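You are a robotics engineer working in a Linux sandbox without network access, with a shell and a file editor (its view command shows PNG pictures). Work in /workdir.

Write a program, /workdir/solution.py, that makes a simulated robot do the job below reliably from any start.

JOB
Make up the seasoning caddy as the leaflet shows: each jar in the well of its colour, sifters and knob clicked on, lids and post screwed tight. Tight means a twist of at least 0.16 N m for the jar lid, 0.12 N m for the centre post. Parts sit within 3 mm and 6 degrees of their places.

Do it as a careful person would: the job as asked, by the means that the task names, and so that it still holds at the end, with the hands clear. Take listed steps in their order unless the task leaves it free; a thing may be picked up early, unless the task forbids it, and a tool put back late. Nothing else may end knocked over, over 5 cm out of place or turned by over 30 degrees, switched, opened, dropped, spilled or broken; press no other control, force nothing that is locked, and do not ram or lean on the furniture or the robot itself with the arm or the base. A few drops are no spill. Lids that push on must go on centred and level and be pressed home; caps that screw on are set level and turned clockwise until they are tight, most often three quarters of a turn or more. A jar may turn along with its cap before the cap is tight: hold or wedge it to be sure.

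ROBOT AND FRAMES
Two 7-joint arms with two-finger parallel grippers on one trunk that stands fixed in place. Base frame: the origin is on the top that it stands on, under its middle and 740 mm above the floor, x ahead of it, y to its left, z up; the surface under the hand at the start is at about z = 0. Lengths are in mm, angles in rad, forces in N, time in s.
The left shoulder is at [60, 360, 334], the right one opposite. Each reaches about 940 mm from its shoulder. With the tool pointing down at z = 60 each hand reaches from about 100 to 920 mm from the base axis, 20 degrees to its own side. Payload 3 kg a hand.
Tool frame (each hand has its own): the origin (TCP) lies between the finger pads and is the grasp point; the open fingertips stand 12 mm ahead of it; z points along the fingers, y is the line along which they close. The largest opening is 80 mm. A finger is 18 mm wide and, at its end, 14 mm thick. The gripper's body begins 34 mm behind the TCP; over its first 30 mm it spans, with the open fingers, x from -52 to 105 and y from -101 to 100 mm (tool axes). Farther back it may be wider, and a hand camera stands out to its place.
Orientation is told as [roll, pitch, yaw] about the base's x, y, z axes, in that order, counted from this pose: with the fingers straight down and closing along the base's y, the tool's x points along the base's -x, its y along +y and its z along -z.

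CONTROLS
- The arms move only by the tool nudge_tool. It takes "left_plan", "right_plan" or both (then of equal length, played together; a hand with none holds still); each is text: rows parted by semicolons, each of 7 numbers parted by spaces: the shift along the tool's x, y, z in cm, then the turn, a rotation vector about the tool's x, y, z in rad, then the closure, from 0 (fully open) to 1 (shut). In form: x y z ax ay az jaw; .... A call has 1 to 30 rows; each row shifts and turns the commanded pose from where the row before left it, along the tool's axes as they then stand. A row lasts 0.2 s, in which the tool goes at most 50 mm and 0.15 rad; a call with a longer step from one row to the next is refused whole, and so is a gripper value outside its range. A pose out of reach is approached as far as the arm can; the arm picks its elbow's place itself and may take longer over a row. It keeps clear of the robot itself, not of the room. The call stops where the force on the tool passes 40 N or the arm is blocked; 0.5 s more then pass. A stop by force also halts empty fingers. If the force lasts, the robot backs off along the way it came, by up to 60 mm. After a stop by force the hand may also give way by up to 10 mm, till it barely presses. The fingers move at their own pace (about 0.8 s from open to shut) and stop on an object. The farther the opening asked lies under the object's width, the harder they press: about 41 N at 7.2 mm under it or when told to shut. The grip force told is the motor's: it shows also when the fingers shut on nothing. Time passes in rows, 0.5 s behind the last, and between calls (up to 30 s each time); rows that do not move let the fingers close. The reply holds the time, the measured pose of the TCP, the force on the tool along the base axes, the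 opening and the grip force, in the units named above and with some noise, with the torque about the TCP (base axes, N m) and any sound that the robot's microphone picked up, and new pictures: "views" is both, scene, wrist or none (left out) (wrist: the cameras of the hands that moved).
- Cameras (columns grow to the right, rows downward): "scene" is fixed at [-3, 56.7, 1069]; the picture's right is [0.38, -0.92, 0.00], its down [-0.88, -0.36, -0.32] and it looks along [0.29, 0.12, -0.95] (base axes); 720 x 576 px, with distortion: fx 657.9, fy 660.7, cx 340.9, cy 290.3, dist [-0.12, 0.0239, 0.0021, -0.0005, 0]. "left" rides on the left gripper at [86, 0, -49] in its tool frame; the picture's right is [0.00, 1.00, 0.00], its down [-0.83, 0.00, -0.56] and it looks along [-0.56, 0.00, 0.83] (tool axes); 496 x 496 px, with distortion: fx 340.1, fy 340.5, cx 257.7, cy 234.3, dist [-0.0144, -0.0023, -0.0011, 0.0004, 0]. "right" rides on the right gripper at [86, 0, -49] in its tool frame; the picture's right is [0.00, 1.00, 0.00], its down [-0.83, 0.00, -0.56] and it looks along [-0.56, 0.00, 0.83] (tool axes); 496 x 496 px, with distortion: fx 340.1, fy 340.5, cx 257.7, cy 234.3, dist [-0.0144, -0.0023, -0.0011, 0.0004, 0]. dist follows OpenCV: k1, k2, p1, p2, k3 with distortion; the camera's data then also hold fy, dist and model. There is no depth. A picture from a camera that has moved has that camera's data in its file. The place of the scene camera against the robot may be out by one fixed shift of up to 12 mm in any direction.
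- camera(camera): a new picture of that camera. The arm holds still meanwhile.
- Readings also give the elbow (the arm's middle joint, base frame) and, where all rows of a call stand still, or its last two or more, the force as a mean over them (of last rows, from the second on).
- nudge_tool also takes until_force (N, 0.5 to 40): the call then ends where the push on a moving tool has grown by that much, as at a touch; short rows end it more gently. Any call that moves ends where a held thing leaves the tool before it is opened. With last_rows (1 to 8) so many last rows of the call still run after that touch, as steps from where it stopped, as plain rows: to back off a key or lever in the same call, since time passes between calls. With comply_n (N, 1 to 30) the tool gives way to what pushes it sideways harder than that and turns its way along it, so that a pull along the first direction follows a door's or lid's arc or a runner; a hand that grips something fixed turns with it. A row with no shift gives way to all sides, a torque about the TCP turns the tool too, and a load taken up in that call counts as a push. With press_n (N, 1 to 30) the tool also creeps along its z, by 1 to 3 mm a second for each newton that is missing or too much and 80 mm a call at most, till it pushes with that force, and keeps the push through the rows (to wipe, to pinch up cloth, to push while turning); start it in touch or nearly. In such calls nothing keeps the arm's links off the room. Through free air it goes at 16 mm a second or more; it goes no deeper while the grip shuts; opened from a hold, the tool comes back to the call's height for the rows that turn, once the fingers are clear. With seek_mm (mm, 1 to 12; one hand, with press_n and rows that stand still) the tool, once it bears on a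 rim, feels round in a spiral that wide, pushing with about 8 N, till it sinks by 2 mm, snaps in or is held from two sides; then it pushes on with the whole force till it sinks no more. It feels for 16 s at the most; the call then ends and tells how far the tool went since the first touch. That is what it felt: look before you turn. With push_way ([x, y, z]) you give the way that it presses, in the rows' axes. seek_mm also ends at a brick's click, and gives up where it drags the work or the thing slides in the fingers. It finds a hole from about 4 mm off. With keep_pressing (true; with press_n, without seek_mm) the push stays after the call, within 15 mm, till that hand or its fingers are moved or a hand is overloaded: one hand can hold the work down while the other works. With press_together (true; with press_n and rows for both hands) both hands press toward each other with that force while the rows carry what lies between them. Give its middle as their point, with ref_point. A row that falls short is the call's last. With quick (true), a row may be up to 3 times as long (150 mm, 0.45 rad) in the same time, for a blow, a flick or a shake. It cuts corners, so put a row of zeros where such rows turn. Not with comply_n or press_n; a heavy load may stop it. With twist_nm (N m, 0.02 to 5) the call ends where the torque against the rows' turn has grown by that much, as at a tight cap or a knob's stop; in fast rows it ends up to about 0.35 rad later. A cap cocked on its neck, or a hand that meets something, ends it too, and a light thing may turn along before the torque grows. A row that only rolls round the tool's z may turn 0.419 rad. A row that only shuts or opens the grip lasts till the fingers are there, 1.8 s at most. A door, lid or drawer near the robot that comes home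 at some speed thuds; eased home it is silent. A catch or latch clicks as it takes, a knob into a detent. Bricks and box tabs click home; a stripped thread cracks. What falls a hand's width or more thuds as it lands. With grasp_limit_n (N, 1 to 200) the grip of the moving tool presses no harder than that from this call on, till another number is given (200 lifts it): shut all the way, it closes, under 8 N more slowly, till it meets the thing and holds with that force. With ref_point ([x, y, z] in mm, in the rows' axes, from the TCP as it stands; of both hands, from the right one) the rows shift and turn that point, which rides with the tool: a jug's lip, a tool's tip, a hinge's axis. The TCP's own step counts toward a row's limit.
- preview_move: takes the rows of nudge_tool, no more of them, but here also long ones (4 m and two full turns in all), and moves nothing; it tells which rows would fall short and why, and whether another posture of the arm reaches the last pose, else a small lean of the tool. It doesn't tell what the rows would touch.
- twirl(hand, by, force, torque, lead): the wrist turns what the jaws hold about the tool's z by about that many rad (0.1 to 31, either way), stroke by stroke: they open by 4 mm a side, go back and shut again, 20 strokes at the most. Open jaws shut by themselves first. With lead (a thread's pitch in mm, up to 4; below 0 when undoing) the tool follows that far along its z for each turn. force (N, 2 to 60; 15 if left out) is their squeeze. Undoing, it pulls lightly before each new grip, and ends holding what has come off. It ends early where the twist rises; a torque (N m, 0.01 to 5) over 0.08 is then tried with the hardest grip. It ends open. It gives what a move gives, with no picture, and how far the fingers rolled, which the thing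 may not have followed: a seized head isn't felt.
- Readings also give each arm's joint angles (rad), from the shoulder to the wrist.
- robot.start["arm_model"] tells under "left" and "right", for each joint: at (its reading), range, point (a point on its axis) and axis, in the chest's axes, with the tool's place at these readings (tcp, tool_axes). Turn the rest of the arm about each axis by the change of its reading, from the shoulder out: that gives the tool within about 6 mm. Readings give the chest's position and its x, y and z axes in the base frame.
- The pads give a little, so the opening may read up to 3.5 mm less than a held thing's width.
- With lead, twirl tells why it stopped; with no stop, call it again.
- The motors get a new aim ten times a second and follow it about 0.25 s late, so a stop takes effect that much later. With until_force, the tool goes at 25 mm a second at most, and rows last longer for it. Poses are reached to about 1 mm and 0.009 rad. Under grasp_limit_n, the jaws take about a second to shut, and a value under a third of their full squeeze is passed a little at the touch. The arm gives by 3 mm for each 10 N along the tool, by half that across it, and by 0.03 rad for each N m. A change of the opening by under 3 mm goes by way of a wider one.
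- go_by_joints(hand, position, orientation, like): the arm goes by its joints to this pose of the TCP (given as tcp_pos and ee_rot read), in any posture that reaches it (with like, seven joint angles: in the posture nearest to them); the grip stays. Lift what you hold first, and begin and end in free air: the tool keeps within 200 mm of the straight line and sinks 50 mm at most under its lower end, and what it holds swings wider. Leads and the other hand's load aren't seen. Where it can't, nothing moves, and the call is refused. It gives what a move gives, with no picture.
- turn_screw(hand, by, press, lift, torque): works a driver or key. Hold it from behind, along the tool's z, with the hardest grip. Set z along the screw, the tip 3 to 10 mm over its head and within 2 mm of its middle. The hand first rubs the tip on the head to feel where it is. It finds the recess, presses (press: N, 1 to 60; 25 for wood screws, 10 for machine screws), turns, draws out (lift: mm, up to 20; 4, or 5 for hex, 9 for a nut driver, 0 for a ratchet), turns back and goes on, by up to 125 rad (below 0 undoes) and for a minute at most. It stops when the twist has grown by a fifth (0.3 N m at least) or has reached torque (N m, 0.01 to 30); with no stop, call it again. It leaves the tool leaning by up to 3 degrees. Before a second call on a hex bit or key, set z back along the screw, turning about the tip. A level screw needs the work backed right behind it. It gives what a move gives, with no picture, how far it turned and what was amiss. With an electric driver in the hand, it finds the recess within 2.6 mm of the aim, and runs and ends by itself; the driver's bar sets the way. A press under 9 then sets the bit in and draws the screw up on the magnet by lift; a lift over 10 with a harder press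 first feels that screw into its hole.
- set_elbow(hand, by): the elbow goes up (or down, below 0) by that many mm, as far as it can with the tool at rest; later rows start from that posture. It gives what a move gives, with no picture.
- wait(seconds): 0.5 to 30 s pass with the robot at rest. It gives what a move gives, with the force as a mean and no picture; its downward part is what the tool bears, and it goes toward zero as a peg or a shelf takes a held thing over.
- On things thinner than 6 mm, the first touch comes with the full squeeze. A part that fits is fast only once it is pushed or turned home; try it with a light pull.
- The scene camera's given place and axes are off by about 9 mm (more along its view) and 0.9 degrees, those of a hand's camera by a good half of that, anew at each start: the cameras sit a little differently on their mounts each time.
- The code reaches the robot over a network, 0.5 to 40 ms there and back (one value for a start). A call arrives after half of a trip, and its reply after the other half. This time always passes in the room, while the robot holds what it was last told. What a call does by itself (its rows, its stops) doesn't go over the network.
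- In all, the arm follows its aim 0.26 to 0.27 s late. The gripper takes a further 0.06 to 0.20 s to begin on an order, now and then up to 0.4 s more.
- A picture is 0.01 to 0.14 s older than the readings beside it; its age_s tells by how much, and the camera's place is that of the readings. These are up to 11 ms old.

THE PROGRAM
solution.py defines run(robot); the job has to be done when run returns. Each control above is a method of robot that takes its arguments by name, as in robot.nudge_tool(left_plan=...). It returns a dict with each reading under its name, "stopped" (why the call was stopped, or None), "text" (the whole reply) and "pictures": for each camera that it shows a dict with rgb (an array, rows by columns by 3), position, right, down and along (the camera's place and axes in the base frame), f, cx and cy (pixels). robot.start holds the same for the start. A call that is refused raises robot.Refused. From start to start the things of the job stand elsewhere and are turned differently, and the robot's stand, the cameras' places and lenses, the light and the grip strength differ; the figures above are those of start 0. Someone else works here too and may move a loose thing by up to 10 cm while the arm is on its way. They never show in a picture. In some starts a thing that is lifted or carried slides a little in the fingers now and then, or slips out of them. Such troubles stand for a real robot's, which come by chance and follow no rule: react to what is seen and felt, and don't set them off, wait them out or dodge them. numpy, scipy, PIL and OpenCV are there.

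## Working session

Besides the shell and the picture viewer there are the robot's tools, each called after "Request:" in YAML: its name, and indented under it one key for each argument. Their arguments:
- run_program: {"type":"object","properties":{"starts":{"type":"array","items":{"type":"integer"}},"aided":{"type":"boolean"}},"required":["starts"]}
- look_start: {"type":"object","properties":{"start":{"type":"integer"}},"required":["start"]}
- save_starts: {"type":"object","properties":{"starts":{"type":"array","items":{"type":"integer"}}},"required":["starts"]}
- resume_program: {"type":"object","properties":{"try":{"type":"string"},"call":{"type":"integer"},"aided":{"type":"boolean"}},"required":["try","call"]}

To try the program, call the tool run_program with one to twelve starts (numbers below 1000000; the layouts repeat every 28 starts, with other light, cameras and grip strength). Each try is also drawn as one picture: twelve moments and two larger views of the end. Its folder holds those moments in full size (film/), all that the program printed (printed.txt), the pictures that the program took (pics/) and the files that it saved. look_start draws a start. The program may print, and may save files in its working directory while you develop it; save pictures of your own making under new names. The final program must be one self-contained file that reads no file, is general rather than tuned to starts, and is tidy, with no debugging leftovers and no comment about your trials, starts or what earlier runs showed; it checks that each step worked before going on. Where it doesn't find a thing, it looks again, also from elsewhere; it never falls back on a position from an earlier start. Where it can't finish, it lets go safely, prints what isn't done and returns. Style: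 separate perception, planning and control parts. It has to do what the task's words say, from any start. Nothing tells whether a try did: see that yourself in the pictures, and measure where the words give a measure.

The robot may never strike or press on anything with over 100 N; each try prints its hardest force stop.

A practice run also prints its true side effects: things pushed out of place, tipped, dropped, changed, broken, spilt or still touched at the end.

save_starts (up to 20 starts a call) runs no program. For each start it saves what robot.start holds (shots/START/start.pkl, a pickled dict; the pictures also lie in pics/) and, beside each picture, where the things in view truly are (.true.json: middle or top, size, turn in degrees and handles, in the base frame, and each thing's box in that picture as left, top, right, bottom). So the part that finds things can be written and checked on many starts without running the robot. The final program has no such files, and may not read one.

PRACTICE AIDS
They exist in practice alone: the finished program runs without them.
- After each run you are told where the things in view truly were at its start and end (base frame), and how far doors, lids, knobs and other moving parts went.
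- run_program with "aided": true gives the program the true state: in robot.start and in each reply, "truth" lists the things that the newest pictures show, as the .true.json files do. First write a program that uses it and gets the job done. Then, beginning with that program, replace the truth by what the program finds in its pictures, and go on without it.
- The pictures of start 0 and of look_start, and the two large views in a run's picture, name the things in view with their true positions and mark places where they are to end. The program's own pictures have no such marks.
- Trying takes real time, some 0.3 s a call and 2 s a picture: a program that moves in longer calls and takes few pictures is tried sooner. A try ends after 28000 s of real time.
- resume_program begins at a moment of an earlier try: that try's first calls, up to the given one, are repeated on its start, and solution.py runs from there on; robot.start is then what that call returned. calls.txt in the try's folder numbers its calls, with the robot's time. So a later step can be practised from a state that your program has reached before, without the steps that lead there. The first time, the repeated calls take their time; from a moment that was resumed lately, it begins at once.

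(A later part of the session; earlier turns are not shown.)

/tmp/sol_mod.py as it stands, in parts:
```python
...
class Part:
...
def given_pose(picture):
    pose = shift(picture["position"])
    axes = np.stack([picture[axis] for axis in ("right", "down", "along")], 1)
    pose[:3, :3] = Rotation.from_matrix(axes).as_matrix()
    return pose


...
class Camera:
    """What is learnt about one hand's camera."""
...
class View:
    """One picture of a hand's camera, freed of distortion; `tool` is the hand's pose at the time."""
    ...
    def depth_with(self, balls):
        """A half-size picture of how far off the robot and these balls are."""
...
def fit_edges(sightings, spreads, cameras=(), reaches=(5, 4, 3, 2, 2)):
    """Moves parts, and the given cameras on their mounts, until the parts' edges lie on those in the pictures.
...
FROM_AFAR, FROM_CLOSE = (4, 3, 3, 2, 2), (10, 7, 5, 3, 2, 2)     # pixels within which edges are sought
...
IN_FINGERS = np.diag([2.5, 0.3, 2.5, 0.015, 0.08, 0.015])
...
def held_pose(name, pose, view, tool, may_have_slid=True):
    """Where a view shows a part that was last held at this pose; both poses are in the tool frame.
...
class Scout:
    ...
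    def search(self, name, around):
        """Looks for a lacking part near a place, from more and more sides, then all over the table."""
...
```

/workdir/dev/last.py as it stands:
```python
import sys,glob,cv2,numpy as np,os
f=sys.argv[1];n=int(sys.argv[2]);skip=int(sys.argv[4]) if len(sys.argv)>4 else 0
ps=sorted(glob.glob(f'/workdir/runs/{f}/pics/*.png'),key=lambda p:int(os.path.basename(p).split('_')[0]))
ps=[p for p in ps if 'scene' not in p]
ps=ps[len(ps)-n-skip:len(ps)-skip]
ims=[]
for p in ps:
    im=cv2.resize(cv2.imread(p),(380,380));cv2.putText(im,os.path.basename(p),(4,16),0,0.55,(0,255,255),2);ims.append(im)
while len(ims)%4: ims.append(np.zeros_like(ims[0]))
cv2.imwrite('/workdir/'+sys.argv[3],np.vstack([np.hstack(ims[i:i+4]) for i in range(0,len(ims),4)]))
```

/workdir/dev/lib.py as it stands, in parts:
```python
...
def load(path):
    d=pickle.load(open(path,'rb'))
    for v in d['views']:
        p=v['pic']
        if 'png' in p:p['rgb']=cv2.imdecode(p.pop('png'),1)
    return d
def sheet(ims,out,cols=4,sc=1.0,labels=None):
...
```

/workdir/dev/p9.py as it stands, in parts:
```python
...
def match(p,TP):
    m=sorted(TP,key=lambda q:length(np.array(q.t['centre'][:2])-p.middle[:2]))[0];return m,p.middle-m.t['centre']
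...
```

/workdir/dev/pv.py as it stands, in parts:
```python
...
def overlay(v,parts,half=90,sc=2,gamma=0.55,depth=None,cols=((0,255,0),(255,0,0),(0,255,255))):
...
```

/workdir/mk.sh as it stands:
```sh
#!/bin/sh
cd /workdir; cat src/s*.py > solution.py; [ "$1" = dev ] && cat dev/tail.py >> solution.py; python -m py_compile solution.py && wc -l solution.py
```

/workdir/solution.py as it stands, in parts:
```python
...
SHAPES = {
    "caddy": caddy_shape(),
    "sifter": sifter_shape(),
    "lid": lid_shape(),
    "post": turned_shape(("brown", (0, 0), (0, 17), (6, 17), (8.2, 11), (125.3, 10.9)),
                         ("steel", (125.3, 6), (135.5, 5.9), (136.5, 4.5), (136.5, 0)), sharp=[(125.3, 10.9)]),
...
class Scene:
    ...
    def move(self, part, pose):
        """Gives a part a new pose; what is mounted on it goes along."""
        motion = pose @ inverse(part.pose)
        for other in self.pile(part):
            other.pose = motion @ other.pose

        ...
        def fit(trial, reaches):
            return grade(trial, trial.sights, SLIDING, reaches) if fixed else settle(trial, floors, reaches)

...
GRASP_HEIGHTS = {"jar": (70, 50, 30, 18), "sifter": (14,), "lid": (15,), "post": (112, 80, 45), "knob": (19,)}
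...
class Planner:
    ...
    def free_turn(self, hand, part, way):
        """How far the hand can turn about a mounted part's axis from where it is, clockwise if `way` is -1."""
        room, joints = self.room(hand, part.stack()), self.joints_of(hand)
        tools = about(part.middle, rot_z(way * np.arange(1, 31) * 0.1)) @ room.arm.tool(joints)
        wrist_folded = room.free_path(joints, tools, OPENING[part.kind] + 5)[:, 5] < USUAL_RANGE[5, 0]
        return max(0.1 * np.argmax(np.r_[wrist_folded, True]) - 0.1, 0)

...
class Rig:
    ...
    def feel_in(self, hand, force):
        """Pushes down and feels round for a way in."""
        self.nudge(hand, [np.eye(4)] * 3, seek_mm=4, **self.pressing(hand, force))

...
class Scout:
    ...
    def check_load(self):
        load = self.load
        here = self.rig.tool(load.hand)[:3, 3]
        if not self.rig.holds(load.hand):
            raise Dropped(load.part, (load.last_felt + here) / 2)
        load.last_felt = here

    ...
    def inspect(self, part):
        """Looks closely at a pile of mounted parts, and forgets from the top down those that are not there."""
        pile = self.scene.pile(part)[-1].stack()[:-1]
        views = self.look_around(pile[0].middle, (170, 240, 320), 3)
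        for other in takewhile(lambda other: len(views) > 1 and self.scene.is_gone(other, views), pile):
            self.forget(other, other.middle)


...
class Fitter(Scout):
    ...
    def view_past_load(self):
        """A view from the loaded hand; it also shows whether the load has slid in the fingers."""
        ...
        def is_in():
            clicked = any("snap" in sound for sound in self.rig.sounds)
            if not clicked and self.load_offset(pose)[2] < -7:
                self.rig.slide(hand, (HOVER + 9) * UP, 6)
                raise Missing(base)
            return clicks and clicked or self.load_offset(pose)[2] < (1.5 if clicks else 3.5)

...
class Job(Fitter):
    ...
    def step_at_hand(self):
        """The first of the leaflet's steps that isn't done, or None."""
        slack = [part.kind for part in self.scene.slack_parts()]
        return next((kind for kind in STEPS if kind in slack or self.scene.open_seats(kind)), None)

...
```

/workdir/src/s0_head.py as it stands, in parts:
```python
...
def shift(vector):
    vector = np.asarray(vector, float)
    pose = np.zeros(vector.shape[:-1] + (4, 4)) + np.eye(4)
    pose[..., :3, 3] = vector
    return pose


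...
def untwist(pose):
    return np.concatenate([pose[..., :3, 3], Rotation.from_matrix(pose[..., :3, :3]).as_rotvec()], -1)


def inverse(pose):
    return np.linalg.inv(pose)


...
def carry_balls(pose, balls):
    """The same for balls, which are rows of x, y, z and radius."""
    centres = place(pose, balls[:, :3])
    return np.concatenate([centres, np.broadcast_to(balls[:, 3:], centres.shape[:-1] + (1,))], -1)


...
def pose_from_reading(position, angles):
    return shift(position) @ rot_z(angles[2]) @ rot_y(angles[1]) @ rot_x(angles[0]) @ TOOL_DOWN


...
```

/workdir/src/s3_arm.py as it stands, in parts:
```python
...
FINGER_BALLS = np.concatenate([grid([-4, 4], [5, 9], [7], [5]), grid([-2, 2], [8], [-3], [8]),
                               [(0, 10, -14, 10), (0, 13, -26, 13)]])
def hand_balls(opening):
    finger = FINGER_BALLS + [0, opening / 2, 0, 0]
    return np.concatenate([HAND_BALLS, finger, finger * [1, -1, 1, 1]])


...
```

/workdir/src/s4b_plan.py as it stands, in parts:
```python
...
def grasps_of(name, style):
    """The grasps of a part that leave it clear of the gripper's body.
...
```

View /workdir/a.png

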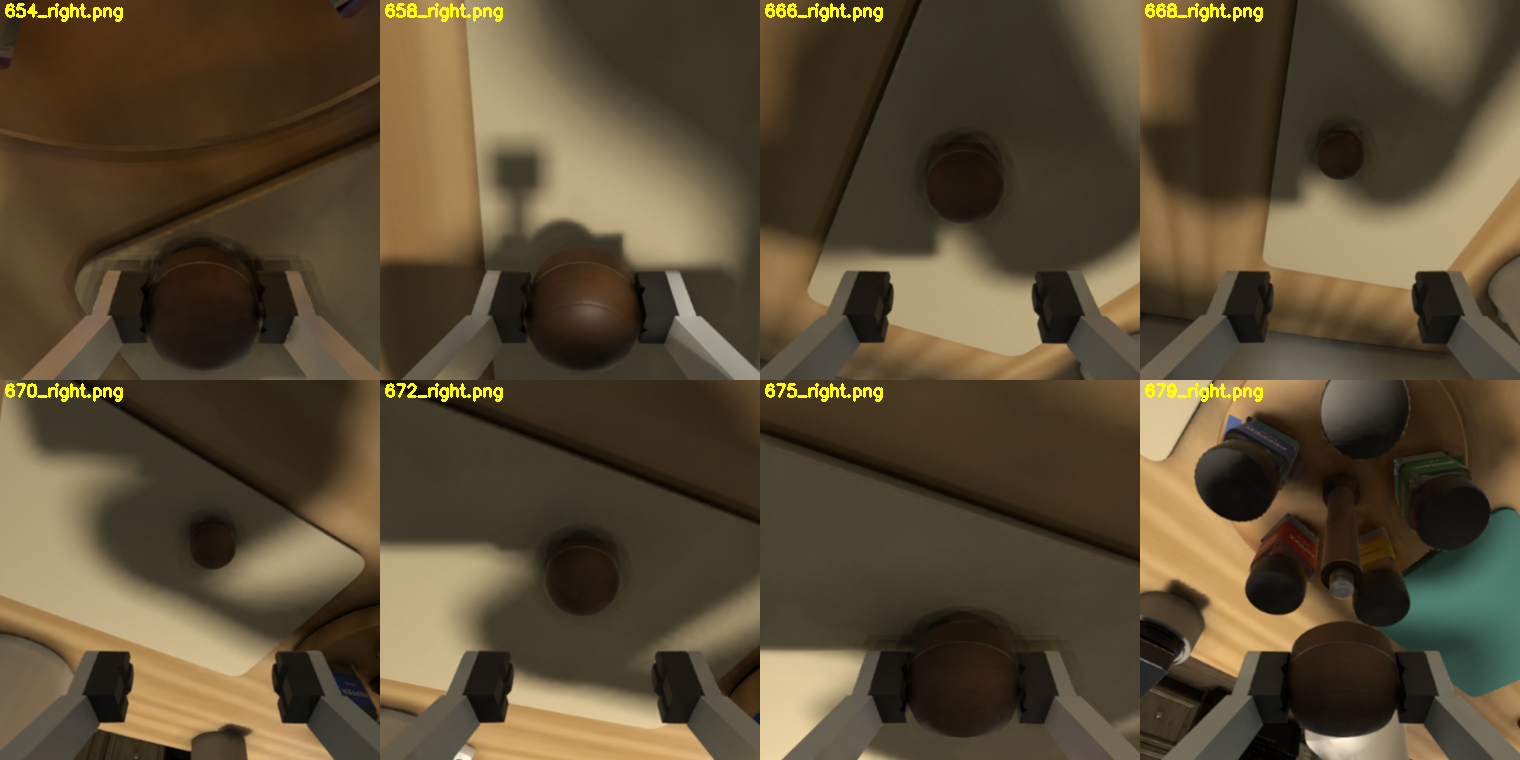

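View /workdir/b.png

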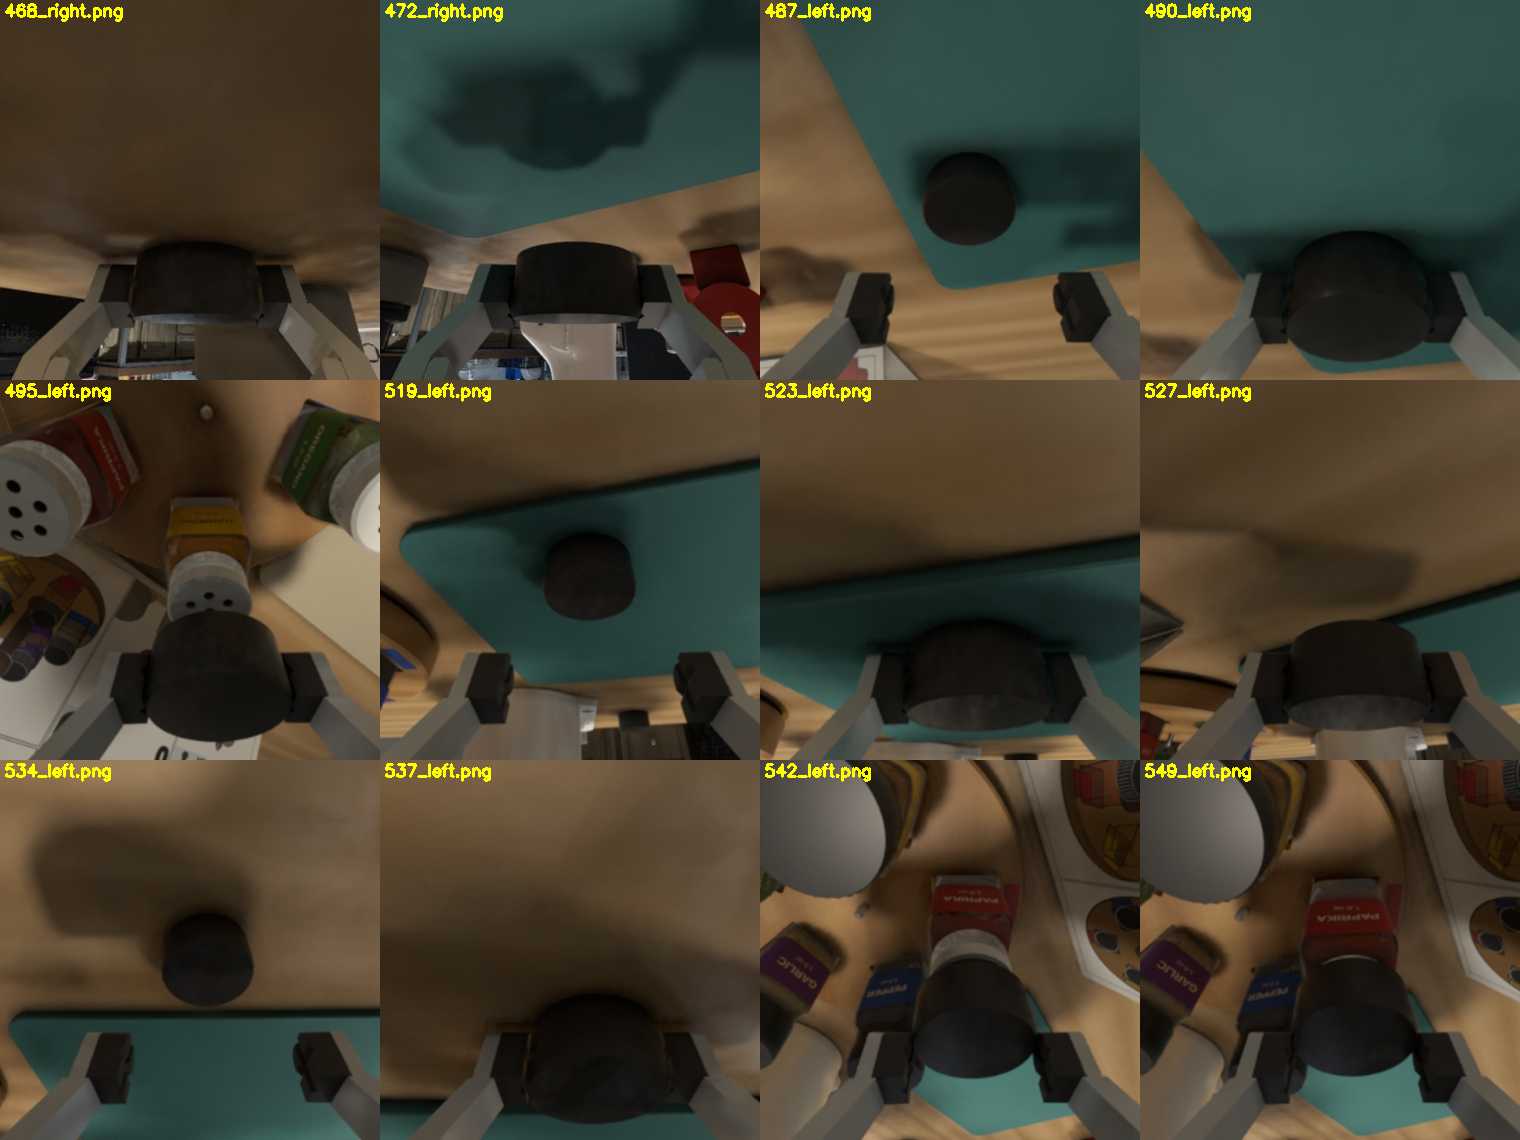

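```bash
cd /workdir && export OMP_NUM_THREADS=1 OPENBLAS_NUM_THREADS=1 && cat dev/pv.py dev/lib.py dev/hooks.py; cat runs/047_start200/pics/542_left.json
```

```text
# views of a real run, by my call number
from dev.rec import *
class Run:
    def __init__(s,folder):
        s.r=rec(folder);s.folder=folder
        files=sorted([f for f in glob.glob(f'/workdir/runs/{folder}/pics/*.png') if not os.path.basename(f).startswith('000')],key=lambda f:int(os.path.basename(f).split('_')[0]))
        calls=[i+1 for i,(c,k,rep) in enumerate(s.r['rec']) if c=='camera' and rep]
        assert len(files)==len(calls),(len(files),len(calls))
        s.file=dict(zip(calls,files));s.call={int(os.path.basename(f).split('_')[0]):c for c,f in s.file.items()}
        s.cams={h:Camera(*v) for h,v in s.r['check'][-1]['cams'].items()}
    def state(s,n):return next((rep for c,k,rep in s.r['rec'][:n][::-1] if rep and 'left_tcp_pos' in rep),s.r['start'])
    def hand(s,n):return s.r['rec'][n-1][1]['camera']
    def tool(s,n,h=None):
        h=h or s.hand(n);st=s.state(n);return pose_from_reading(st[h+'_tcp_pos'],st[h+'_ee_rot'])
    def truth(s,n,name):return [t for t in s.r['rec'][n-1][2].get('truth',[]) if NAME.get(t['name'])==name]
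    def scene(s,n):
        st=[c for c in s.r['check'] if c['call']<=n][-1];sc=Scene(np.zeros((1,4)),np.random.default_rng(0))
        class J:scene=sc;cameras={}
        restore(J,st,s.r['sums']);return sc
    def view(s,n):
        h=s.hand(n);p=dict(s.r['rec'][n-1][2]['pictures'][h]);p['rgb']=cv2.imread(s.file[n])[...,::-1]
        v=View(p,s.cams[h],s.tool(n));st=s.state(n);o=other_hand(h)
        B=lambda h:np.concatenate([ARMS[h].balls(np.array(st[h+'_joint angles']))[0],carry_balls(s.tool(n,h),hand_balls(st[h+'_opening']))])
        v.fixed_depth=v.depth_with(np.concatenate([B(h)[-2*len(FINGER_BALLS):]+[0,0,0,2],B(o),balls_at(STAND[::3],10)]))
        return v
def overlay(v,parts,half=90,sc=2,gamma=0.55,depth=None,cols=((0,255,0),(255,0,0),(0,255,255))):
    c=np.int32(v.pixels(place(inverse(v.pose),parts[0].middle[None]))[0][0])
    im=cv2.getRectSubPix(np.uint8(255*(v.rgb/255.)**gamma),(2*half,2*half),(float(c[0])-.5,float(c[1])-.5));im=cv2.resize(im,None,fx=sc,fy=sc,interpolation=cv2.INTER_CUBIC)
    for p,col in zip(parts,cols):
        a,b=visible_edges(p.shape,p.pose,v,v.fixed_depth if depth is None else depth)
        if len(a):
            for u in (v.pixels((a+b)/2)[0]-c+half+.5)*sc-.5:cv2.circle(im,tuple(np.int32(u*16).tolist()),12,col,-1,cv2.LINE_AA,4)
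    return im
import sys,glob,pickle,os,time,json
_src=''.join(open(f).read() for f in sorted(glob.glob('/workdir/src/s*.py')))
open('/tmp/sol_mod.py','w').write(_src)
exec(compile(_src,'/tmp/sol_mod.py','exec'))
np.set_printoptions(precision=2,suppress=True,linewidth=170)
def load(path):
    d=pickle.load(open(path,'rb'))
    for v in d['views']:
        p=v['pic']
        if 'png' in p:p['rgb']=cv2.imdecode(p.pop('png'),1)
    return d
def sheet(ims,out,cols=4,sc=1.0,labels=None):
    ims=[cv2.resize(np.ascontiguousarray(i[...,::-1]),None,fx=sc,fy=sc,interpolation=cv2.INTER_AREA if sc<1 else cv2.INTER_CUBIC) for i in ims]
    H=max(i.shape[0] for i in ims);W=max(i.shape[1] for i in ims);rows=(len(ims)+cols-1)//cols
    M=np.zeros((rows*H,cols*W,3),np.uint8)
    for k,i in enumerate(ims):
        if labels:cv2.putText(i,str(labels[k]),(4,14),0,0.45,(0,255,255),1)
        M[k//cols*H:k//cols*H+i.shape[0],k%cols*W:k%cols*W+i.shape[1]]=i
    cv2.imwrite(out,M,[1,90])
_wrap(Scene, 'confirm', before=lambda s, p, v: _grades.clear() or _LAST.__setitem__('before', p.middle),
      after=lambda r, s, p, v: f"CONFIRM {p.name} {r} grades {_grades} moved {p.middle - _LAST['before']} at {p.middle} {vs_truth(p.name, p.pose)}")
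_sup = []
_wrap(None, 'fit_edges', after=lambda r, *a, **k: _sup.append(round(float(max(r.values(), default=0)), 2)))
_wrap(None, 'held_pose', before=lambda *a: _sup.clear(), after=lambda r, name, pose, view, tool, *a: f"HELD {name} support {_sup[:1]} best {max(_sup)} change {untwist(r @ inverse(pose)) * [1, 1, 1, 57, 57, 57]} given {vs_truth(name, tool @ pose)} seen {vs_truth(name, tool @ r)}")
_wrap(Scene, 'find', after=lambda r, s, name, *a, **k: f"FIND {name} {[p.middle.round().tolist() for p in r]}")
_wrap(Job, 'carry_out', before=lambda j, m: f"MOVE {m.part.name} {m.pick.hand} from {m.part.middle} to {'seat' if m.seat else 'table' if m.puts else 'hand'} {m.puts and m.puts[0].pose[:3, 3]} cost {m.cost:.1f}")
_wrap(Job, 'recover', before=lambda j, t: f"RECOVER {t}")
_wrap(Fitter, 'lower', after=lambda r, s, pose, *a: f"LOWERED to {s.load_offset(pose)}")
_wrap(Fitter, 'stroke', after=lambda r, s, hand, part, *a, **k: f"STROKE {part.name} {r} turned {part.turned:.2f}")
_wrap(Scout, 'survey', after=lambda r, j: print('lacking', {n: j.scene.lacking(n) for n in NEEDED if j.scene.lacking(n)}))
_wrap(Fitter, 'shove', before=lambda j, part, hold: f"SHOVE {part.name} {hold.hand} at {part.middle} by {hold.exit[0]} tilt {np.arccos(-hold.tool[2, 2]):.2f}")
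{"position": [407.1, 513.0, 194.9], "right": [0.868, -0.4966, -0.0002], "down": [-0.4115, -0.7194, 0.5595], "along": [-0.2781, -0.4856, -0.8288], "f": 340.1, "cx": 257.7, "cy": 234.3, "fy": 340.5, "dist": [-0.0144, -0.0023, -0.0011, 0.0004, 0], "model": "radial", "age_s": 0.045}
```

```bash
cd /workdir && export OMP_NUM_THREADS=1 OPENBLAS_NUM_THREADS=1 && cat > dev/h1.py <<'E'
from dev.pv import *
start=pickle.load(open('/workdir/shots/0/start.pkl','rb'))
mount=inverse(pose_from_reading(start['left_tcp_pos'],start['left_ee_rot']))@given_pose(start['pictures']['left'])
cam=Camera(mount)
def V(folder,n,opening=46):
    f=glob.glob(f'/workdir/runs/{folder}/pics/{n}_*.png')[0]
    p=json.load(open(f[:-3]+'json'));p['rgb']=cv2.imread(f)[...,::-1]
    tool=given_pose(p)@inverse(mount)
    v=View(p,cam,tool)
    v.fixed_depth=v.depth_with(carry_balls(tool,hand_balls(opening))[-2*len(FINGER_BALLS):]+[0,0,0,2])
    return v,tool
if __name__=='__main__':
    pose=inverse(grasps_of('lid','fitting')[0].tool)
    ims=[]
    v,t=V('047_start200',537);p0=held_pose('lid',pose,v,t,False);print(untwist(p0@inverse(pose)),t[:3,3]);ims.append(overlay(v,[Part('lid',t@p0)],130))
    for n in (542,549):
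        v,t=V('047_start200',n);p=held_pose('lid',p0,v,t);print(n,untwist(p@inverse(p0)),t[:3,3]);ims.append(overlay(v,[Part('lid',t@p)],130))
        for s in range(0,31,3):
            part=Part('lid',t@shift([0,0,s])@p0);sp=np.kron(np.eye(2),t[:3,:3])@IN_FINGERS
            su=fit_edges({part:[(v,v.fixed_depth)]},{part:sp},reaches=FROM_CLOSE)[part]
            print('  ',s,round(su,2),untwist(inverse(t)@part.pose@inverse(p0)))
    sheet(ims,'a.png',3)
E
python -m dev.h1
```

```text
[-1.26  0.25  0.69 -0.   -0.   -0.  ] [419.19 192.93  14.22]
542 [-0.2   0.13 -0.03  0.    0.01  0.  ] [364.5  438.62 145.58]
   0 0.12 [-0.2   0.13 -0.03  0.    0.01  0.  ]
   3 0.14 [ 0.22  0.24  3.08  0.   -0.03  0.  ]
   6 0.11 [ 0.83  0.24  5.72  0.   -0.03 -0.  ]
   9 0.15 [ 1.7   0.19  8.83  0.01  0.04 -0.  ]
   12 0.21 [ 0.11  0.39 12.33 -0.01  0.04 -0.  ]
   15 0.17 [ 1.57  0.16 14.08 -0.   -0.03 -0.  ]
   18 0.18 [ 1.38  0.1  16.71 -0.01  0.02  0.  ]
   21 0.17 [ 0.51 -0.12 20.73 -0.    0.    0.  ]
   24 0.17 [ 0.67 -0.03 23.37  0.   -0.01 -0.  ]
   27 0.18 [ 0.64  0.19 27.18 -0.    0.03  0.  ]
   30 0.15 [ 1.03 -0.05 29.2   0.01  0.01  0.  ]
549 [ 0.97  0.14 -1.27  0.    0.01  0.  ] [363.52 439.06 142.38]
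   0 0.12 [ 0.97  0.14 -1.27  0.    0.01  0.  ]
   3 0.13 [-0.62 -0.16  3.74 -0.   -0.03  0.  ]
   6 0.13 [ 1.16 -0.17  5.52  0.   -0.01  0.  ]
   9 0.15 [ 0.72  0.11  8.88  0.    0.03 -0.  ]
   12 0.16 [ 0.34  0.42 12.26 -0.    0.03 -0.  ]
   15 0.2 [-0.25  0.08 15.4  -0.01 -0.02 -0.  ]
   18 0.19 [ 0.99  0.16 16.96  0.01  0.01 -0.  ]
   21 0.16 [-0.46  0.32 20.82  0.   -0.   -0.  ]
   24 0.21 [ 0.47  0.33 23.22  0.01 -0.01 -0.  ]
   27 0.2 [ 0.38  0.07 26.49 -0.   -0.04 -0.  ]
   30 0.23 [ 1.07  0.06 29.73 -0.   -0.02 -0.  ]
```

View /workdir/a.png

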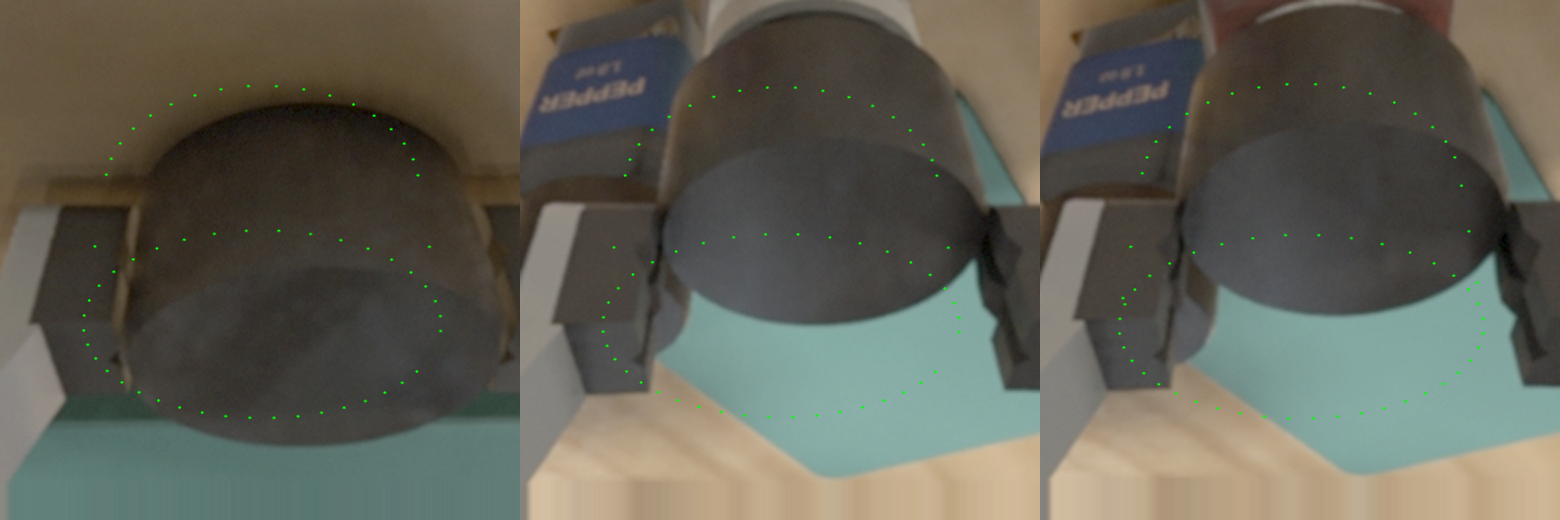

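```bash
cd /workdir && cp solution.py final_047.py && ./mk.sh dev; grep -h "^HELD" runs/04[3-6]*/log.txt | awk '{print}' | python3 -c "
import sys,re
import numpy as np
rows=[]
for l in sys.stdin:
    m=re.match(r'HELD (.*) support \[(.*?)\] best (\S+) change \[(.*?)\]',l)
    rows.append((m[1].split()[-1],float(m[2]),float(m[3]),np.array(m[4].split(),float),l))
for k in ('jar','sifter','lid','post','knob'):
    s=np.array([r[2] for r in rows if r[0]==k]);print(k,len(s),np.percentile(s,[0,1,5,25,50]))
for r in rows:
    if np.linalg.norm(r[3][:3])>4.5 or r[2]<0.4: print(r[4][:200],end='')
"
```

```text
2945 solution.py
jar 403 [0.     0.3404 0.451  0.58   0.63  ]
sifter 396 [0.3   0.599 0.67  0.75  0.8  ]
lid 400 [0.6    0.6199 0.6595 0.7    0.74  ]
post 66 [0.67   0.683  0.7125 0.79   0.83  ]
knob 84 [0.38   0.4464 0.533  0.685  0.78  ]
HELD green jar support [0.39] best 0.39 change [ 0.3 -0.5 -1.1 -1.1 -2.9 -0.9] given err [ 0.3  2.1 -0.5] tilt 0:0 seen err [-0.3  2.1 -0.1] tilt 3:0
HELD green jar support [0.38] best 0.38 change [-0.1 -0.1  0.9 -0.4  1.2 -0.3] given err [ 1.5  1.6 -0.5] tilt 3:0 seen err [ 1.1  1.5 -1. ] tilt 2:0
HELD knob support [0.38] best 0.38 change [ 1.2  0.3 -0.7  0.1  3.4  0.1] given  seen 
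HELD blue jar support [0.39] best 0.71 change [-1.2  0.   5.2 -0.2 -1.  -0.1] given err [-0.1  0.4  4.5] tilt 0:1 seen err [ 0.3 -0.  -0.9] tilt 1:1
HELD sifter support [0.18] best 0.3 change [-0.4  0.   0.4 -0.  -0.9 -0. ] given err [ 0.3 -0.7 40. ] tilt 0:7 seen err [ 0.8 -1.1 39.7] tilt 1:7
HELD purple jar support [0.0] best 0.0 change [-0. -0.  0.  0.  0. -0.] given err [ 0.4 -2.1 -0.5] tilt 0:0 seen err [ 0.4 -2.1 -0.5] tilt 0:0
HELD purple jar support [0.34] best 0.38 change [-0.8  0.3  0.7 -0.6 -0.3  0.2] given err [ 0.2 -1.9 -0.6] tilt 0:0 seen err [ 0.9 -1.7 -1.6] tilt 1:0
HELD purple jar support [0.45] best 0.62 change [ 2.   0.1  5.   0.2 -1.9 -0.2] given err [0.2 0.5 4.4] tilt 1:3 seen err [ 0.2  0.6 -0.9] tilt 2:3
HELD sifter support [0.38] best 0.78 change [ 0.6  0.   4.7  0.3  0.1 -0.1] given err [0.5 0.2 4.5] tilt 1:1 seen err [ 0.3  0.4 -0.2] tilt 0:1
HELD green jar support [0.0] best 0.0 change [ 0. -0.  0. -0.  0.  0.] given err [-0.4 -1.  -0.4] tilt 0:0 seen err [-0.4 -1.  -0.4] tilt 0:0
HELD yellow jar support [0.36] best 0.36 change [-0.2  0.9 -0.1  2.2 -0.6 -0.8] given err [-0.6  0.  -2.1] tilt 90:90 seen err [-1.   0.3 -2. ] tilt 89:90
HELD yellow jar support [0.33] best 0.34 change [-0.1  0.1 -0.3  0.3 -0.3  0.1] given err [ 0.4  0.1 -2.3] tilt 90:90 seen err [ 0.5  0.2 -2.2] tilt 89:90
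HELD green jar support [0.4] best 0.68 change [-1.3 -0.   5.3  0.  -0.1  0. ] given err [-0.1  0.2  5.3] tilt 0:0 seen err [ 0.1  0.  -0.2] tilt 0:0
HELD red jar support [0.28] best 0.28 change [ 1.1  0.6 -0.9  0.3 -3.4 -0.3] given err [-1.   0.6 -6.1] tilt 90:90 seen err [-0.9  0.1 -6. ] tilt 87:90
HELD red jar support [0.3] best 0.3 change [ 1.2 -0.1 -0.7 -0.5 -2.   0.2] given err [ 5.2 -3.  -0. ] tilt 3:1 seen err [ 4.8 -2.7 -0.3] tilt 5:1
HELD blue jar support [0.53] best 0.69 change [-4.1  0.   3.9  0.1 -1.  -0.2] given err [ 0.2 -0.1 -0.5] tilt 0:0 seen err [ 1.  -0.1 -6.1] tilt 1:0
HELD red jar support [0.38] best 0.38 change [ 0.4  0.2  0.9 -0.8 -0.4 -0. ] given err [-2.7  3.3 -0.1] tilt 90:90 seen err [-2.6  2.7 -1.1] tilt 90:90
HELD lid support [0.23] best 0.77 change [-0.2 -0.1 11.1  0.3 -0.2  0. ] given err [-0.1 -0.5 11.1] tilt 0:1 seen err [-0.  -0.2 -0. ] tilt 0:1
```

Request:
run_program:
  starts: [200]
  aided: true

```text
start 200: the program ran to its end; ended at 1332 s after 707 calls; force stops 0; side effects: none; picture: runs/048_start200/film.png
truly, at the start (base frame, mm): caddy base middle [260.0, 460.0, 20.0], turned -90.0 degrees; paprika jar middle [269.0, 886.0, 56.0], turned 70.0 degrees; turmeric jar middle [238.0, 632.0, 56.0], turned 114.0 degrees; oregano jar middle [475.0, 798.0, 48.0], turned 112.0 degrees; garlic jar middle [265.0, 734.0, 56.0], turned -125.0 degrees; pepper jar middle [111.0, 642.0, 48.0], turned 177.0 degrees; sifter middle [81.0, 496.0, 5.0], turned -140.0 degrees; jar lid middle [-27.0, 223.0, 11.0], turned -16.0 degrees; sifter middle [270.0, 3.0, 11.0], turned 154.0 degrees; jar lid middle [329.0, 229.0, 19.0], turned 179.0 degrees; sifter middle [101.0, 208.0, 5.0], turned -177.0 degrees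; jar lid middle [18.0, 100.0, 11.0], turned -158.0 degrees; sifter middle [458.0, 139.0, 5.0], turned -163.0 degrees; jar lid middle [146.0, -54.0, 11.0], turned -2.0 degrees; sifter middle [304.0, 96.0, 13.0], turned -99.0 degrees; jar lid middle [513.0, 215.0, 11.0], turned 0.0 degrees
truly, at the end (base frame, mm): caddy base middle [308.0, 477.0, 20.0], turned 61.0 degrees; paprika jar middle [371.0, 442.0, 58.0], turned -32.0 degrees; turmeric jar middle [361.0, 526.0, 58.0], turned 40.0 degrees; oregano jar middle [278.0, 543.0, 58.0], turned -158.0 degrees; garlic jar middle [236.0, 469.0, 58.0], turned 4.0 degrees; pepper jar middle [294.0, 407.0, 58.0], turned -14.0 degrees; jar lid middle [371.0, 442.0, 100.0], turned 98.0 degrees; jar lid middle [278.0, 543.0, 100.0], turned -160.0 degrees; jar lid middle [361.0, 526.0, 100.0], turned 157.0 degrees; jar lid middle [236.0, 469.0, 100.0], turned -84.0 degrees; jar lid middle [294.0, 407.0, 100.0], turned -82.0 degrees; centre post middle [308.0, 477.0, 97.0], turned -178.0 degrees; carrying knob middle [308.0, 477.0, 168.0], turned 105.0 degrees
lacking {}
Setback: the knob is not where it was
The caddy is made up.
t 1332.3 calls 707 cpu 141
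```

```bash
cd /workdir && export OMP_NUM_THREADS=1 OPENBLAS_NUM_THREADS=1 && sed -i "s/^cam=Camera(mount)/cam=Camera(*rec('048_start200')['check'][-1]['cams']['left']);mount=cam.mount/" dev/h1.py && python -m dev.h1; grep -h "^HELD" runs/048_start200/log.txt | awk '{ if ($0 ~ /best 0\.[0-5]/) print }' | head -5; grep -n -A12 "HELD lid support \[0.23\] best 0.77" runs/04*/log.txt | cut -c1-250 | head -30
```

```text
[ 0.41  0.05 -1.19  0.01  0.01 -0.  ] [419.05 193.04  13.99]
542 [-0.48 -0.06  0.76  0.    0.01 -0.  ] [364.34 438.55 145.35]
   0 0.22 [-0.48 -0.06  0.76  0.    0.01 -0.  ]
   3 0.26 [-0.5  -0.02  4.13  0.    0.01 -0.  ]
   6 0.29 [ 0.83 -0.17  4.37  0.   -0.05 -0.  ]
   9 0.23 [ 0.04 -0.03  9.37  0.01 -0.01 -0.  ]
   12 0.26 [ 2.   -0.13 12.82  0.    0.01 -0.  ]
   15 0.72 [-0.17 -0.06 16.44 -0.    0.01 -0.  ]
   18 0.62 [ 0.2   0.13 16.33  0.01  0.   -0.  ]
   21 0.26 [ 0.43  0.1  20.1   0.01 -0.06  0.  ]
   24 0.19 [ 0.47 -0.03 22.89  0.   -0.05  0.  ]
   27 0.17 [ 1.37 -0.03 25.29  0.   -0.04  0.  ]
   30 0.13 [-0.02  0.08 29.27  0.   -0.05  0.  ]
549 [-0.18  0.07  0.84 -0.    0.01  0.  ] [363.36 439.   142.15]
   0 0.18 [-0.18  0.07  0.84 -0.    0.01  0.  ]
   3 0.23 [ 0.71 -0.01  3.23 -0.01  0.02  0.  ]
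   6 0.23 [ 1.58 -0.3   4.29 -0.01 -0.04 -0.  ]
   9 0.21 [ 1.39 -0.22  8.15 -0.01 -0.01  0.  ]
   12 0.28 [ 1.69  0.   11.82  0.01  0.04 -0.  ]
   15 0.79 [ 1.24 -0.13 16.81 -0.   -0.   -0.  ]
   18 0.8 [ 1.22 -0.13 16.84 -0.   -0.   -0.  ]
   21 0.6 [ 1.83 -0.39 17.01 -0.02 -0.04 -0.  ]
   24 0.24 [ 0.35 -0.28 22.4  -0.01 -0.    0.  ]
   27 0.23 [ 0.7  -0.03 26.16 -0.   -0.04 -0.  ]
   30 0.22 [ 2.44 -0.03 27.5   0.   -0.01 -0.  ]
HELD green jar support [0.59] best 0.59 change [-0.  -0.   0.  -0.1  0.1 -0.2] given err [0.5 0.9 0.2] tilt 1:0 seen err [0.4 0.9 0.2] tilt 1:0
HELD purple jar support [0.58] best 0.58 change [ 0.7 -0.1 -0.1 -0.  -0.2 -0.2] given err [-0.2 -0.2 -0.4] tilt 0:0 seen err [-0.5 -0.7 -0.2] tilt 0:0
HELD blue jar support [0.57] best 0.57 change [ 0.4 -0.1 -0.3 -0.1 -0.2  0. ] given err [ 0.1 -0.2 -0.4] tilt 0:0 seen err [ 0.1 -0.4  0.1] tilt 0:0
HELD blue jar support [0.59] best 0.59 change [-0.1 -0.   0.1  0.2  0.1  0. ] given err [ 0.4 -0.7  0. ] tilt 0:0 seen err [ 0.4 -0.6 -0.1] tilt 0:0
HELD sifter support [0.58] best 0.58 change [ 0.2  0.1 -0.2 -0.1  0.   0. ] given err [ 0.2 -0.1 -0.1] tilt 0:0 seen err [ 0.5 -0.   0. ] tilt 0:0
runs/046_start178/log.txt:491:HELD lid support [0.23] best 0.77 change [-0.2 -0.1 11.1  0.3 -0.2  0. ] given err [-0.1 -0.5 11.1] tilt 0:1 seen err [-0.  -0.2 -0. ] tilt 0:1
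runs/046_start178/log.txt-492-CONFIRM sifter True grades [0.15, -0.36] moved [0.8 1.4 0. ] at [431.8 362.4 103.3] err [0.8 2.4 0.3] tilt 0:0
runs/046_start178/log.txt-493-  #374 735.1 go_by l  p=[431.5, 362.6, 140.8] e=[0.0, -0.0, 1.8] F=[-0.3, 0.1, -0.4] T=[0.06, 0.02, 0.01] op=45.9 cpu 0.3
runs/046_start178/log.txt-494-  #375 737.2 nudge18 l {'until_force': 5} p=[432.1, 363.2, 131.7] e=[0.01, 0.0, 1.8] F=[0.1, 0.1, -0.2] T=[0.0, -0.01, 0.0] op=45.9 cpu 0.0 stopped in row 8 (left hand): force changed; the commanded pose now lies on the 
runs/046_start178/log.txt-495-LOWERED to [ 0.4  0.3 12.1]
runs/046_start178/log.txt-496-  #376 741.2 nudge3 l {'seek_mm': 4, 'press_n': 10, 'push_way': [-0.002999995500002025, -0.008999838001069196, 0.9999550004589979]} p=[433.7, 362.0, 120.3] e=[0.02, 0.0, 1.8] F=[-0.6, 0.0, 0.6] T=[0.04, 0.01, -0.01] op=4
runs/046_start178/log.txt-497-  #377 748.0 nudge29 l {'twist_nm': 0.22799999999999998, 'press_n': 4} p=[432.4, 360.9, 117.8] e=[0.01, 0.0, -1.1] F=[-1.8, -2.0, 4.8] T=[-0.15, 0.13, 0.01] op=45.6 cpu 0.3
runs/046_start178/log.txt-498-STROKE lid False turned 2.90
runs/046_start178/log.txt-499-  #378 753.5 nudge24 l {'twist_nm': 0.21799999999999997, 'press_n': 4} p=[434.3, 362.5, 116.8] e=[0.02, 0.01, 2.78] F=[-1.7, -4.7, 4.6] T=[-0.41, 0.05, 0.02] op=45.7 cpu 0.2
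runs/046_start178/log.txt-500-STROKE lid False turned 5.30
runs/046_start178/log.txt-501-  #379 755.0 nudge1 l  p=[434.1, 362.3, 116.7] e=[0.02, 0.01, 2.78] F=[0.0, 0.1, -0.2] T=[0.03, -0.02, 0.0] op=65.7 cpu 0.1
runs/046_start178/log.txt-502-  #380 757.3 nudge8 l  p=[434.2, 363.6, 114.9] e=[0.0, -0.01, -0.6] F=[0.0, -0.6, -0.3] T=[-0.03, 0.01, 0.01] op=65.7 cpu 0.0
runs/046_start178/log.txt-503-  #381 758.1 go_by l  p=[433.2, 361.8, 105.1] e=[0.0, -0.0, -0.6] F=[0.0, -0.7, -0.4] T=[-0.02, 0.04, 0.01] op=65.7 cpu 0.0
```

```bash
cd /workdir && export OMP_NUM_THREADS=1 OPENBLAS_NUM_THREADS=1 && cat > dev/c6.py <<'E'
import glob,re,numpy as np,collections
W=collections.defaultdict(list);Z=collections.defaultdict(list);waits=[]
for f in sorted(glob.glob('runs/04[3-8]*/log.txt')+glob.glob('runs/03[0-9]*/log.txt')):
    kind=None;carry=False
    for l in open(f):
        if l.startswith('MOVE'): kind=re.search(r'(jar|sifter|lid|post|knob)',l)[1];seat=' to seat' in l;n=0
        if l.startswith('HELD'): n+=1;carry=True
        if l.startswith(('LOWERED','RECOVER','ADVANCE')):
            carry=False
            if l.startswith('LOWERED') and seat: Z[kind].append((float(l.split('[')[1].split(']')[0].split()[2]),f[5:-8]))
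        m=re.search(r'F=\[(.*?)\]',l)
        if m and carry and 'go_by' in l: W[kind].append(float(m[1].split(',')[2]))
        if m and ' wait' in l: waits.append((kind,m[1],l.split('op=')[1][:5]))
for k in W: print(k,len(W[k]),np.median(W[k]),np.std(W[k]).round(2))
print(waits[:30])
for k in Z: print(k,len(Z[k]),[z for z in Z[k] if z[0]>2.5])
E
python -m dev.c6
```

```text
jar 1245 -0.7 0.51
sifter 1030 0.0 0.52
lid 1184 -0.1 0.71
post 198 -0.4 0.5
knob 189 -0.1 0.52
[('jar', '0.7, 0.1, 0.5', '80.2 '), ('jar', '0.2, 0.3, 0.9', '43.0 '), ('lid', '0.4, 0.1, 0.3', '0.1 c'), ('jar', '0.3, 0.1, -0.2', '58.9 '), ('lid', '-0.4, 0.5, -0.2', '0.0 c'), ('lid', '0.9, -0.3, 1.1', '46.2 '), ('lid', '-0.1, -0.4, 0.2', '46.6 '), ('lid', '0.1, -0.5, -1.2', '45.7 '), ('lid', '0.1, -0.1, -0.1', '45.9 '), ('lid', '0.2, 0.7, 0.4', '45.9 '), ('lid', '0.4, -0.3, 0.3', '46.5 '), ('lid', '0.1, 0.5, 0.1', '46.0 '), ('lid', '0.3, 0.6, -1.0', '45.7 '), ('lid', '0.0, 0.6, -0.5', '45.5 '), ('jar', '-1.4, 0.6, 0.0', '80.1 '), ('jar', '-0.3, 0.4, -0.4', '80.2 '), ('jar', '0.9, -0.5, 0.0', '80.2 '), ('jar', '-0.3, 1.1, 0.5', '80.2 '), ('jar', '0.6, 0.0, -0.6', '80.2 '), ('lid', '0.1, 0.3, -0.8', '0.0 c'), ('lid', '-0.1, 0.4, -0.9', '45.8 '), ('jar', '0.7, -0.8, -1.2', '59.0 '), ('sifter', '-0.2, 0.3, 0.0', '52.7 '), ('sifter', '-0.1, 0.1, -0.5', '52.7 '), ('sifter', '-0.5, -0.1, 0.6', '52.7 '), ('sifter', '0.3, -0.2, -0.1', '52.7 '), ('sifter', '0.6, -0.2, 0.3', '52.7 '), ('sifter', '-0.9, -0.6, -0.5', '52.7 '), ('sifter', '0.2, -0.6, -0.7', '52.7 '), ('sifter', '0.7, -0.3, 0.9', '52.7 ')]
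jar 225 [(20.9, '031_start30'), (18.6, '031_start30'), (14.3, '031_start44'), (18.7, '031_start52'), (14.0, '031_start54'), (16.0, '043_start109'), (20.1, '043_start15'), (4.3, '043_start15'), (14.2, '046_start158')]
sifter 197 []
lid 230 [(11.9, '031_start33'), (15.1, '031_start34'), (14.7, '031_start34'), (13.3, '031_start34'), (13.2, '031_start34'), (13.2, '031_start34'), (13.2, '031_start34'), (13.8, '031_start34'), (13.4, '031_start34'), (13.3, '031_start34'), (13.1, '031_start34'), (13.2, '031_start34'), (13.2, '031_start34'), (13.6, '031_start34'), (13.7, '031_start34'), (13.5, '031_start34'), (13.7, '031_start34'), (13.2, '031_start34'), (13.3, '031_start34'), (13.7, '031_start34'), (10.7, '031_start44'), (12.3, '043_start114'), (13.8, '043_start138'), (12.2, '043_start138'), (11.4, '045_start121'), (12.8, '045_start141'), (11.9, '045_start167'), (12.6, '045_start167'), (12.9, '045_start167'), (11.8, '045_start172'), (11.9, '046_start150'), (12.3, '046_start158'), (12.1, '046_start178')]
post 38 [(5.8, '045_start123'), (6.4, '045_start168')]
knob 38 []
```

```bash
cd /workdir && ls -l --time-style=full-iso dev/last.py b.png final_047.py runs/048_start200/{solution.py,log.txt,film.png} | awk '{print $7,$9}'; export OMP_NUM_THREADS=1 OPENBLAS_NUM_THREADS=1 && cat > dev/e1.py <<'E'
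from dev.ed import sub
sub('s2e_scene','np.arange(0, SHAPES[name].height / 3 + 4, 5)','np.arange(0, max(SHAPES[name].height / 3, 21), 4)')
sub('s2e_scene','it may have slid down between the pads or swung round them.','it may have swung round the pads or slid down between them, right to their tips.')
sub('s6_skills','''        self.rig.feel_in(hand, max(fit.push, 10))
        self.check_load()
''','''        self.rig.feel_in(hand, max(fit.push, 10))
        self.check_load()
        if not is_in():
            self.view_past_load()
''')
sub('s6_skills','''        if self.planner.free_turn(hand, part, way) < min(abs(angle), 0.5):
''','''        by_the_tips = (rig.tool(hand) - part.pose)[2, 3] > GRASP_HEIGHTS[part.kind][0] + 7
        if by_the_tips or self.planner.free_turn(hand, part, way) < min(abs(angle), 0.5):
''')
sub('s7_job','''            self.mount(move.seat, move.puts)
''','''            self.mount(move.seat, move.puts)
            if not self.step_at_hand():
                self.inspect(move.part)
''')
E
python -m dev.e1; python -m dev.h1 | grep -v "^  "; grep -n -B3 -A8 "LOWERED to.* 5.8\]" runs/045_start123/log.txt | cut -c1-220
```

```text
12:42:29.990412560 b.png
12:42:29.111070321 dev/last.py
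12:43:12.318060775 final_047.py
00:00:00.000000000 runs/048_start200/film.png
13:28:01.824020119 runs/048_start200/log.txt
12:44:17.605609003 runs/048_start200/solution.py
[ 0.41  0.05 -1.19  0.01  0.01 -0.  ] [419.05 193.04  13.99]
542 [-0.12 -0.04 16.43 -0.    0.01 -0.  ] [364.34 438.55 145.35]
549 [ 1.23 -0.12 16.83 -0.   -0.   -0.  ] [363.36 439.   142.15]
833-  #604 1285.5 go_by r  p=[319.6, -89.9, 173.2] e=[0.0, -0.01, 0.05] F=[0.4, 0.1, -0.1] T=[0.01, -0.02, -0.03] op=21.3 cpu 0.3
834-  #605 1286.3 go_by r  p=[319.6, -89.9, 173.3] e=[0.0, -0.01, 0.05] F=[0.3, 0.2, -1.1] T=[0.01, -0.03, -0.03] op=21.3 cpu 0.0
835-  #606 1289.5 nudge22 r {'until_force': 5} p=[320.0, -90.3, 148.4] e=[0.0, -0.01, 0.06] F=[-0.5, -0.4, 0.2] T=[0.0, -0.01, -0.02] op=21.3 cpu 0.0 stopped in row 14 (right hand): force changed; the commanded pose now 
836:LOWERED to [0.3 0.2 5.8]
837-  #607 1294.7 nudge3 r {'seek_mm': 4, 'press_n': 10, 'push_way': [0.006999942833473391, -0.0, 0.9999755001000415]} p=[319.8, -90.9, 142.6] e=[0.0, -0.0, 0.06] F=[0.7, 2.2, -1.2] T=[-0.02, 0.01, 0.0] op=21.3 cpu 0.0 t
838-  #608 1297.8 nudge12 r {'twist_nm': 0.162, 'press_n': 4} p=[319.8, -91.0, 142.4] e=[0.0, -0.0, -1.14] F=[-0.2, 2.5, 2.2] T=[0.0, 0.02, 0.0] op=21.3 cpu 0.2
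839-STROKE post False turned 1.21
840-  #609 1299.3 nudge1 r  p=[319.7, -91.0, 142.3] e=[0.0, -0.0, -1.14] F=[-0.7, 0.1, 0.1] T=[0.01, 0.0, -0.02] op=41.4 cpu 0.1
841-  #610 1301.5 nudge8 r  p=[319.0, -92.0, 140.2] e=[-0.0, 0.0, 1.77] F=[0.7, -0.3, -0.8] T=[-0.02, 0.03, -0.03] op=41.4 cpu 0.0
842-  #611 1302.3 go_by r  p=[319.2, -89.8, 143.1] e=[0.0, 0.0, 1.75] F=[0.0, 0.0, 0.5] T=[-0.03, -0.06, 0.01] op=41.4 cpu 0.0
843-  #612 1303.1 go_by r  p=[319.2, -89.8, 142.9] e=[0.0, 0.0, 1.75] F=[0.3, 0.8, 0.9] T=[0.01, -0.02, 0.01] op=41.4 cpu 0.0
844-  #613 1304.2 nudge1 r  p=[319.4, -89.7, 142.9] e=[-0.0, 0.0, 1.76] F=[1.1, 0.8, -0.2] T=[0.02, 0.01, 0.01] op=21.2 cpu 0.0
```

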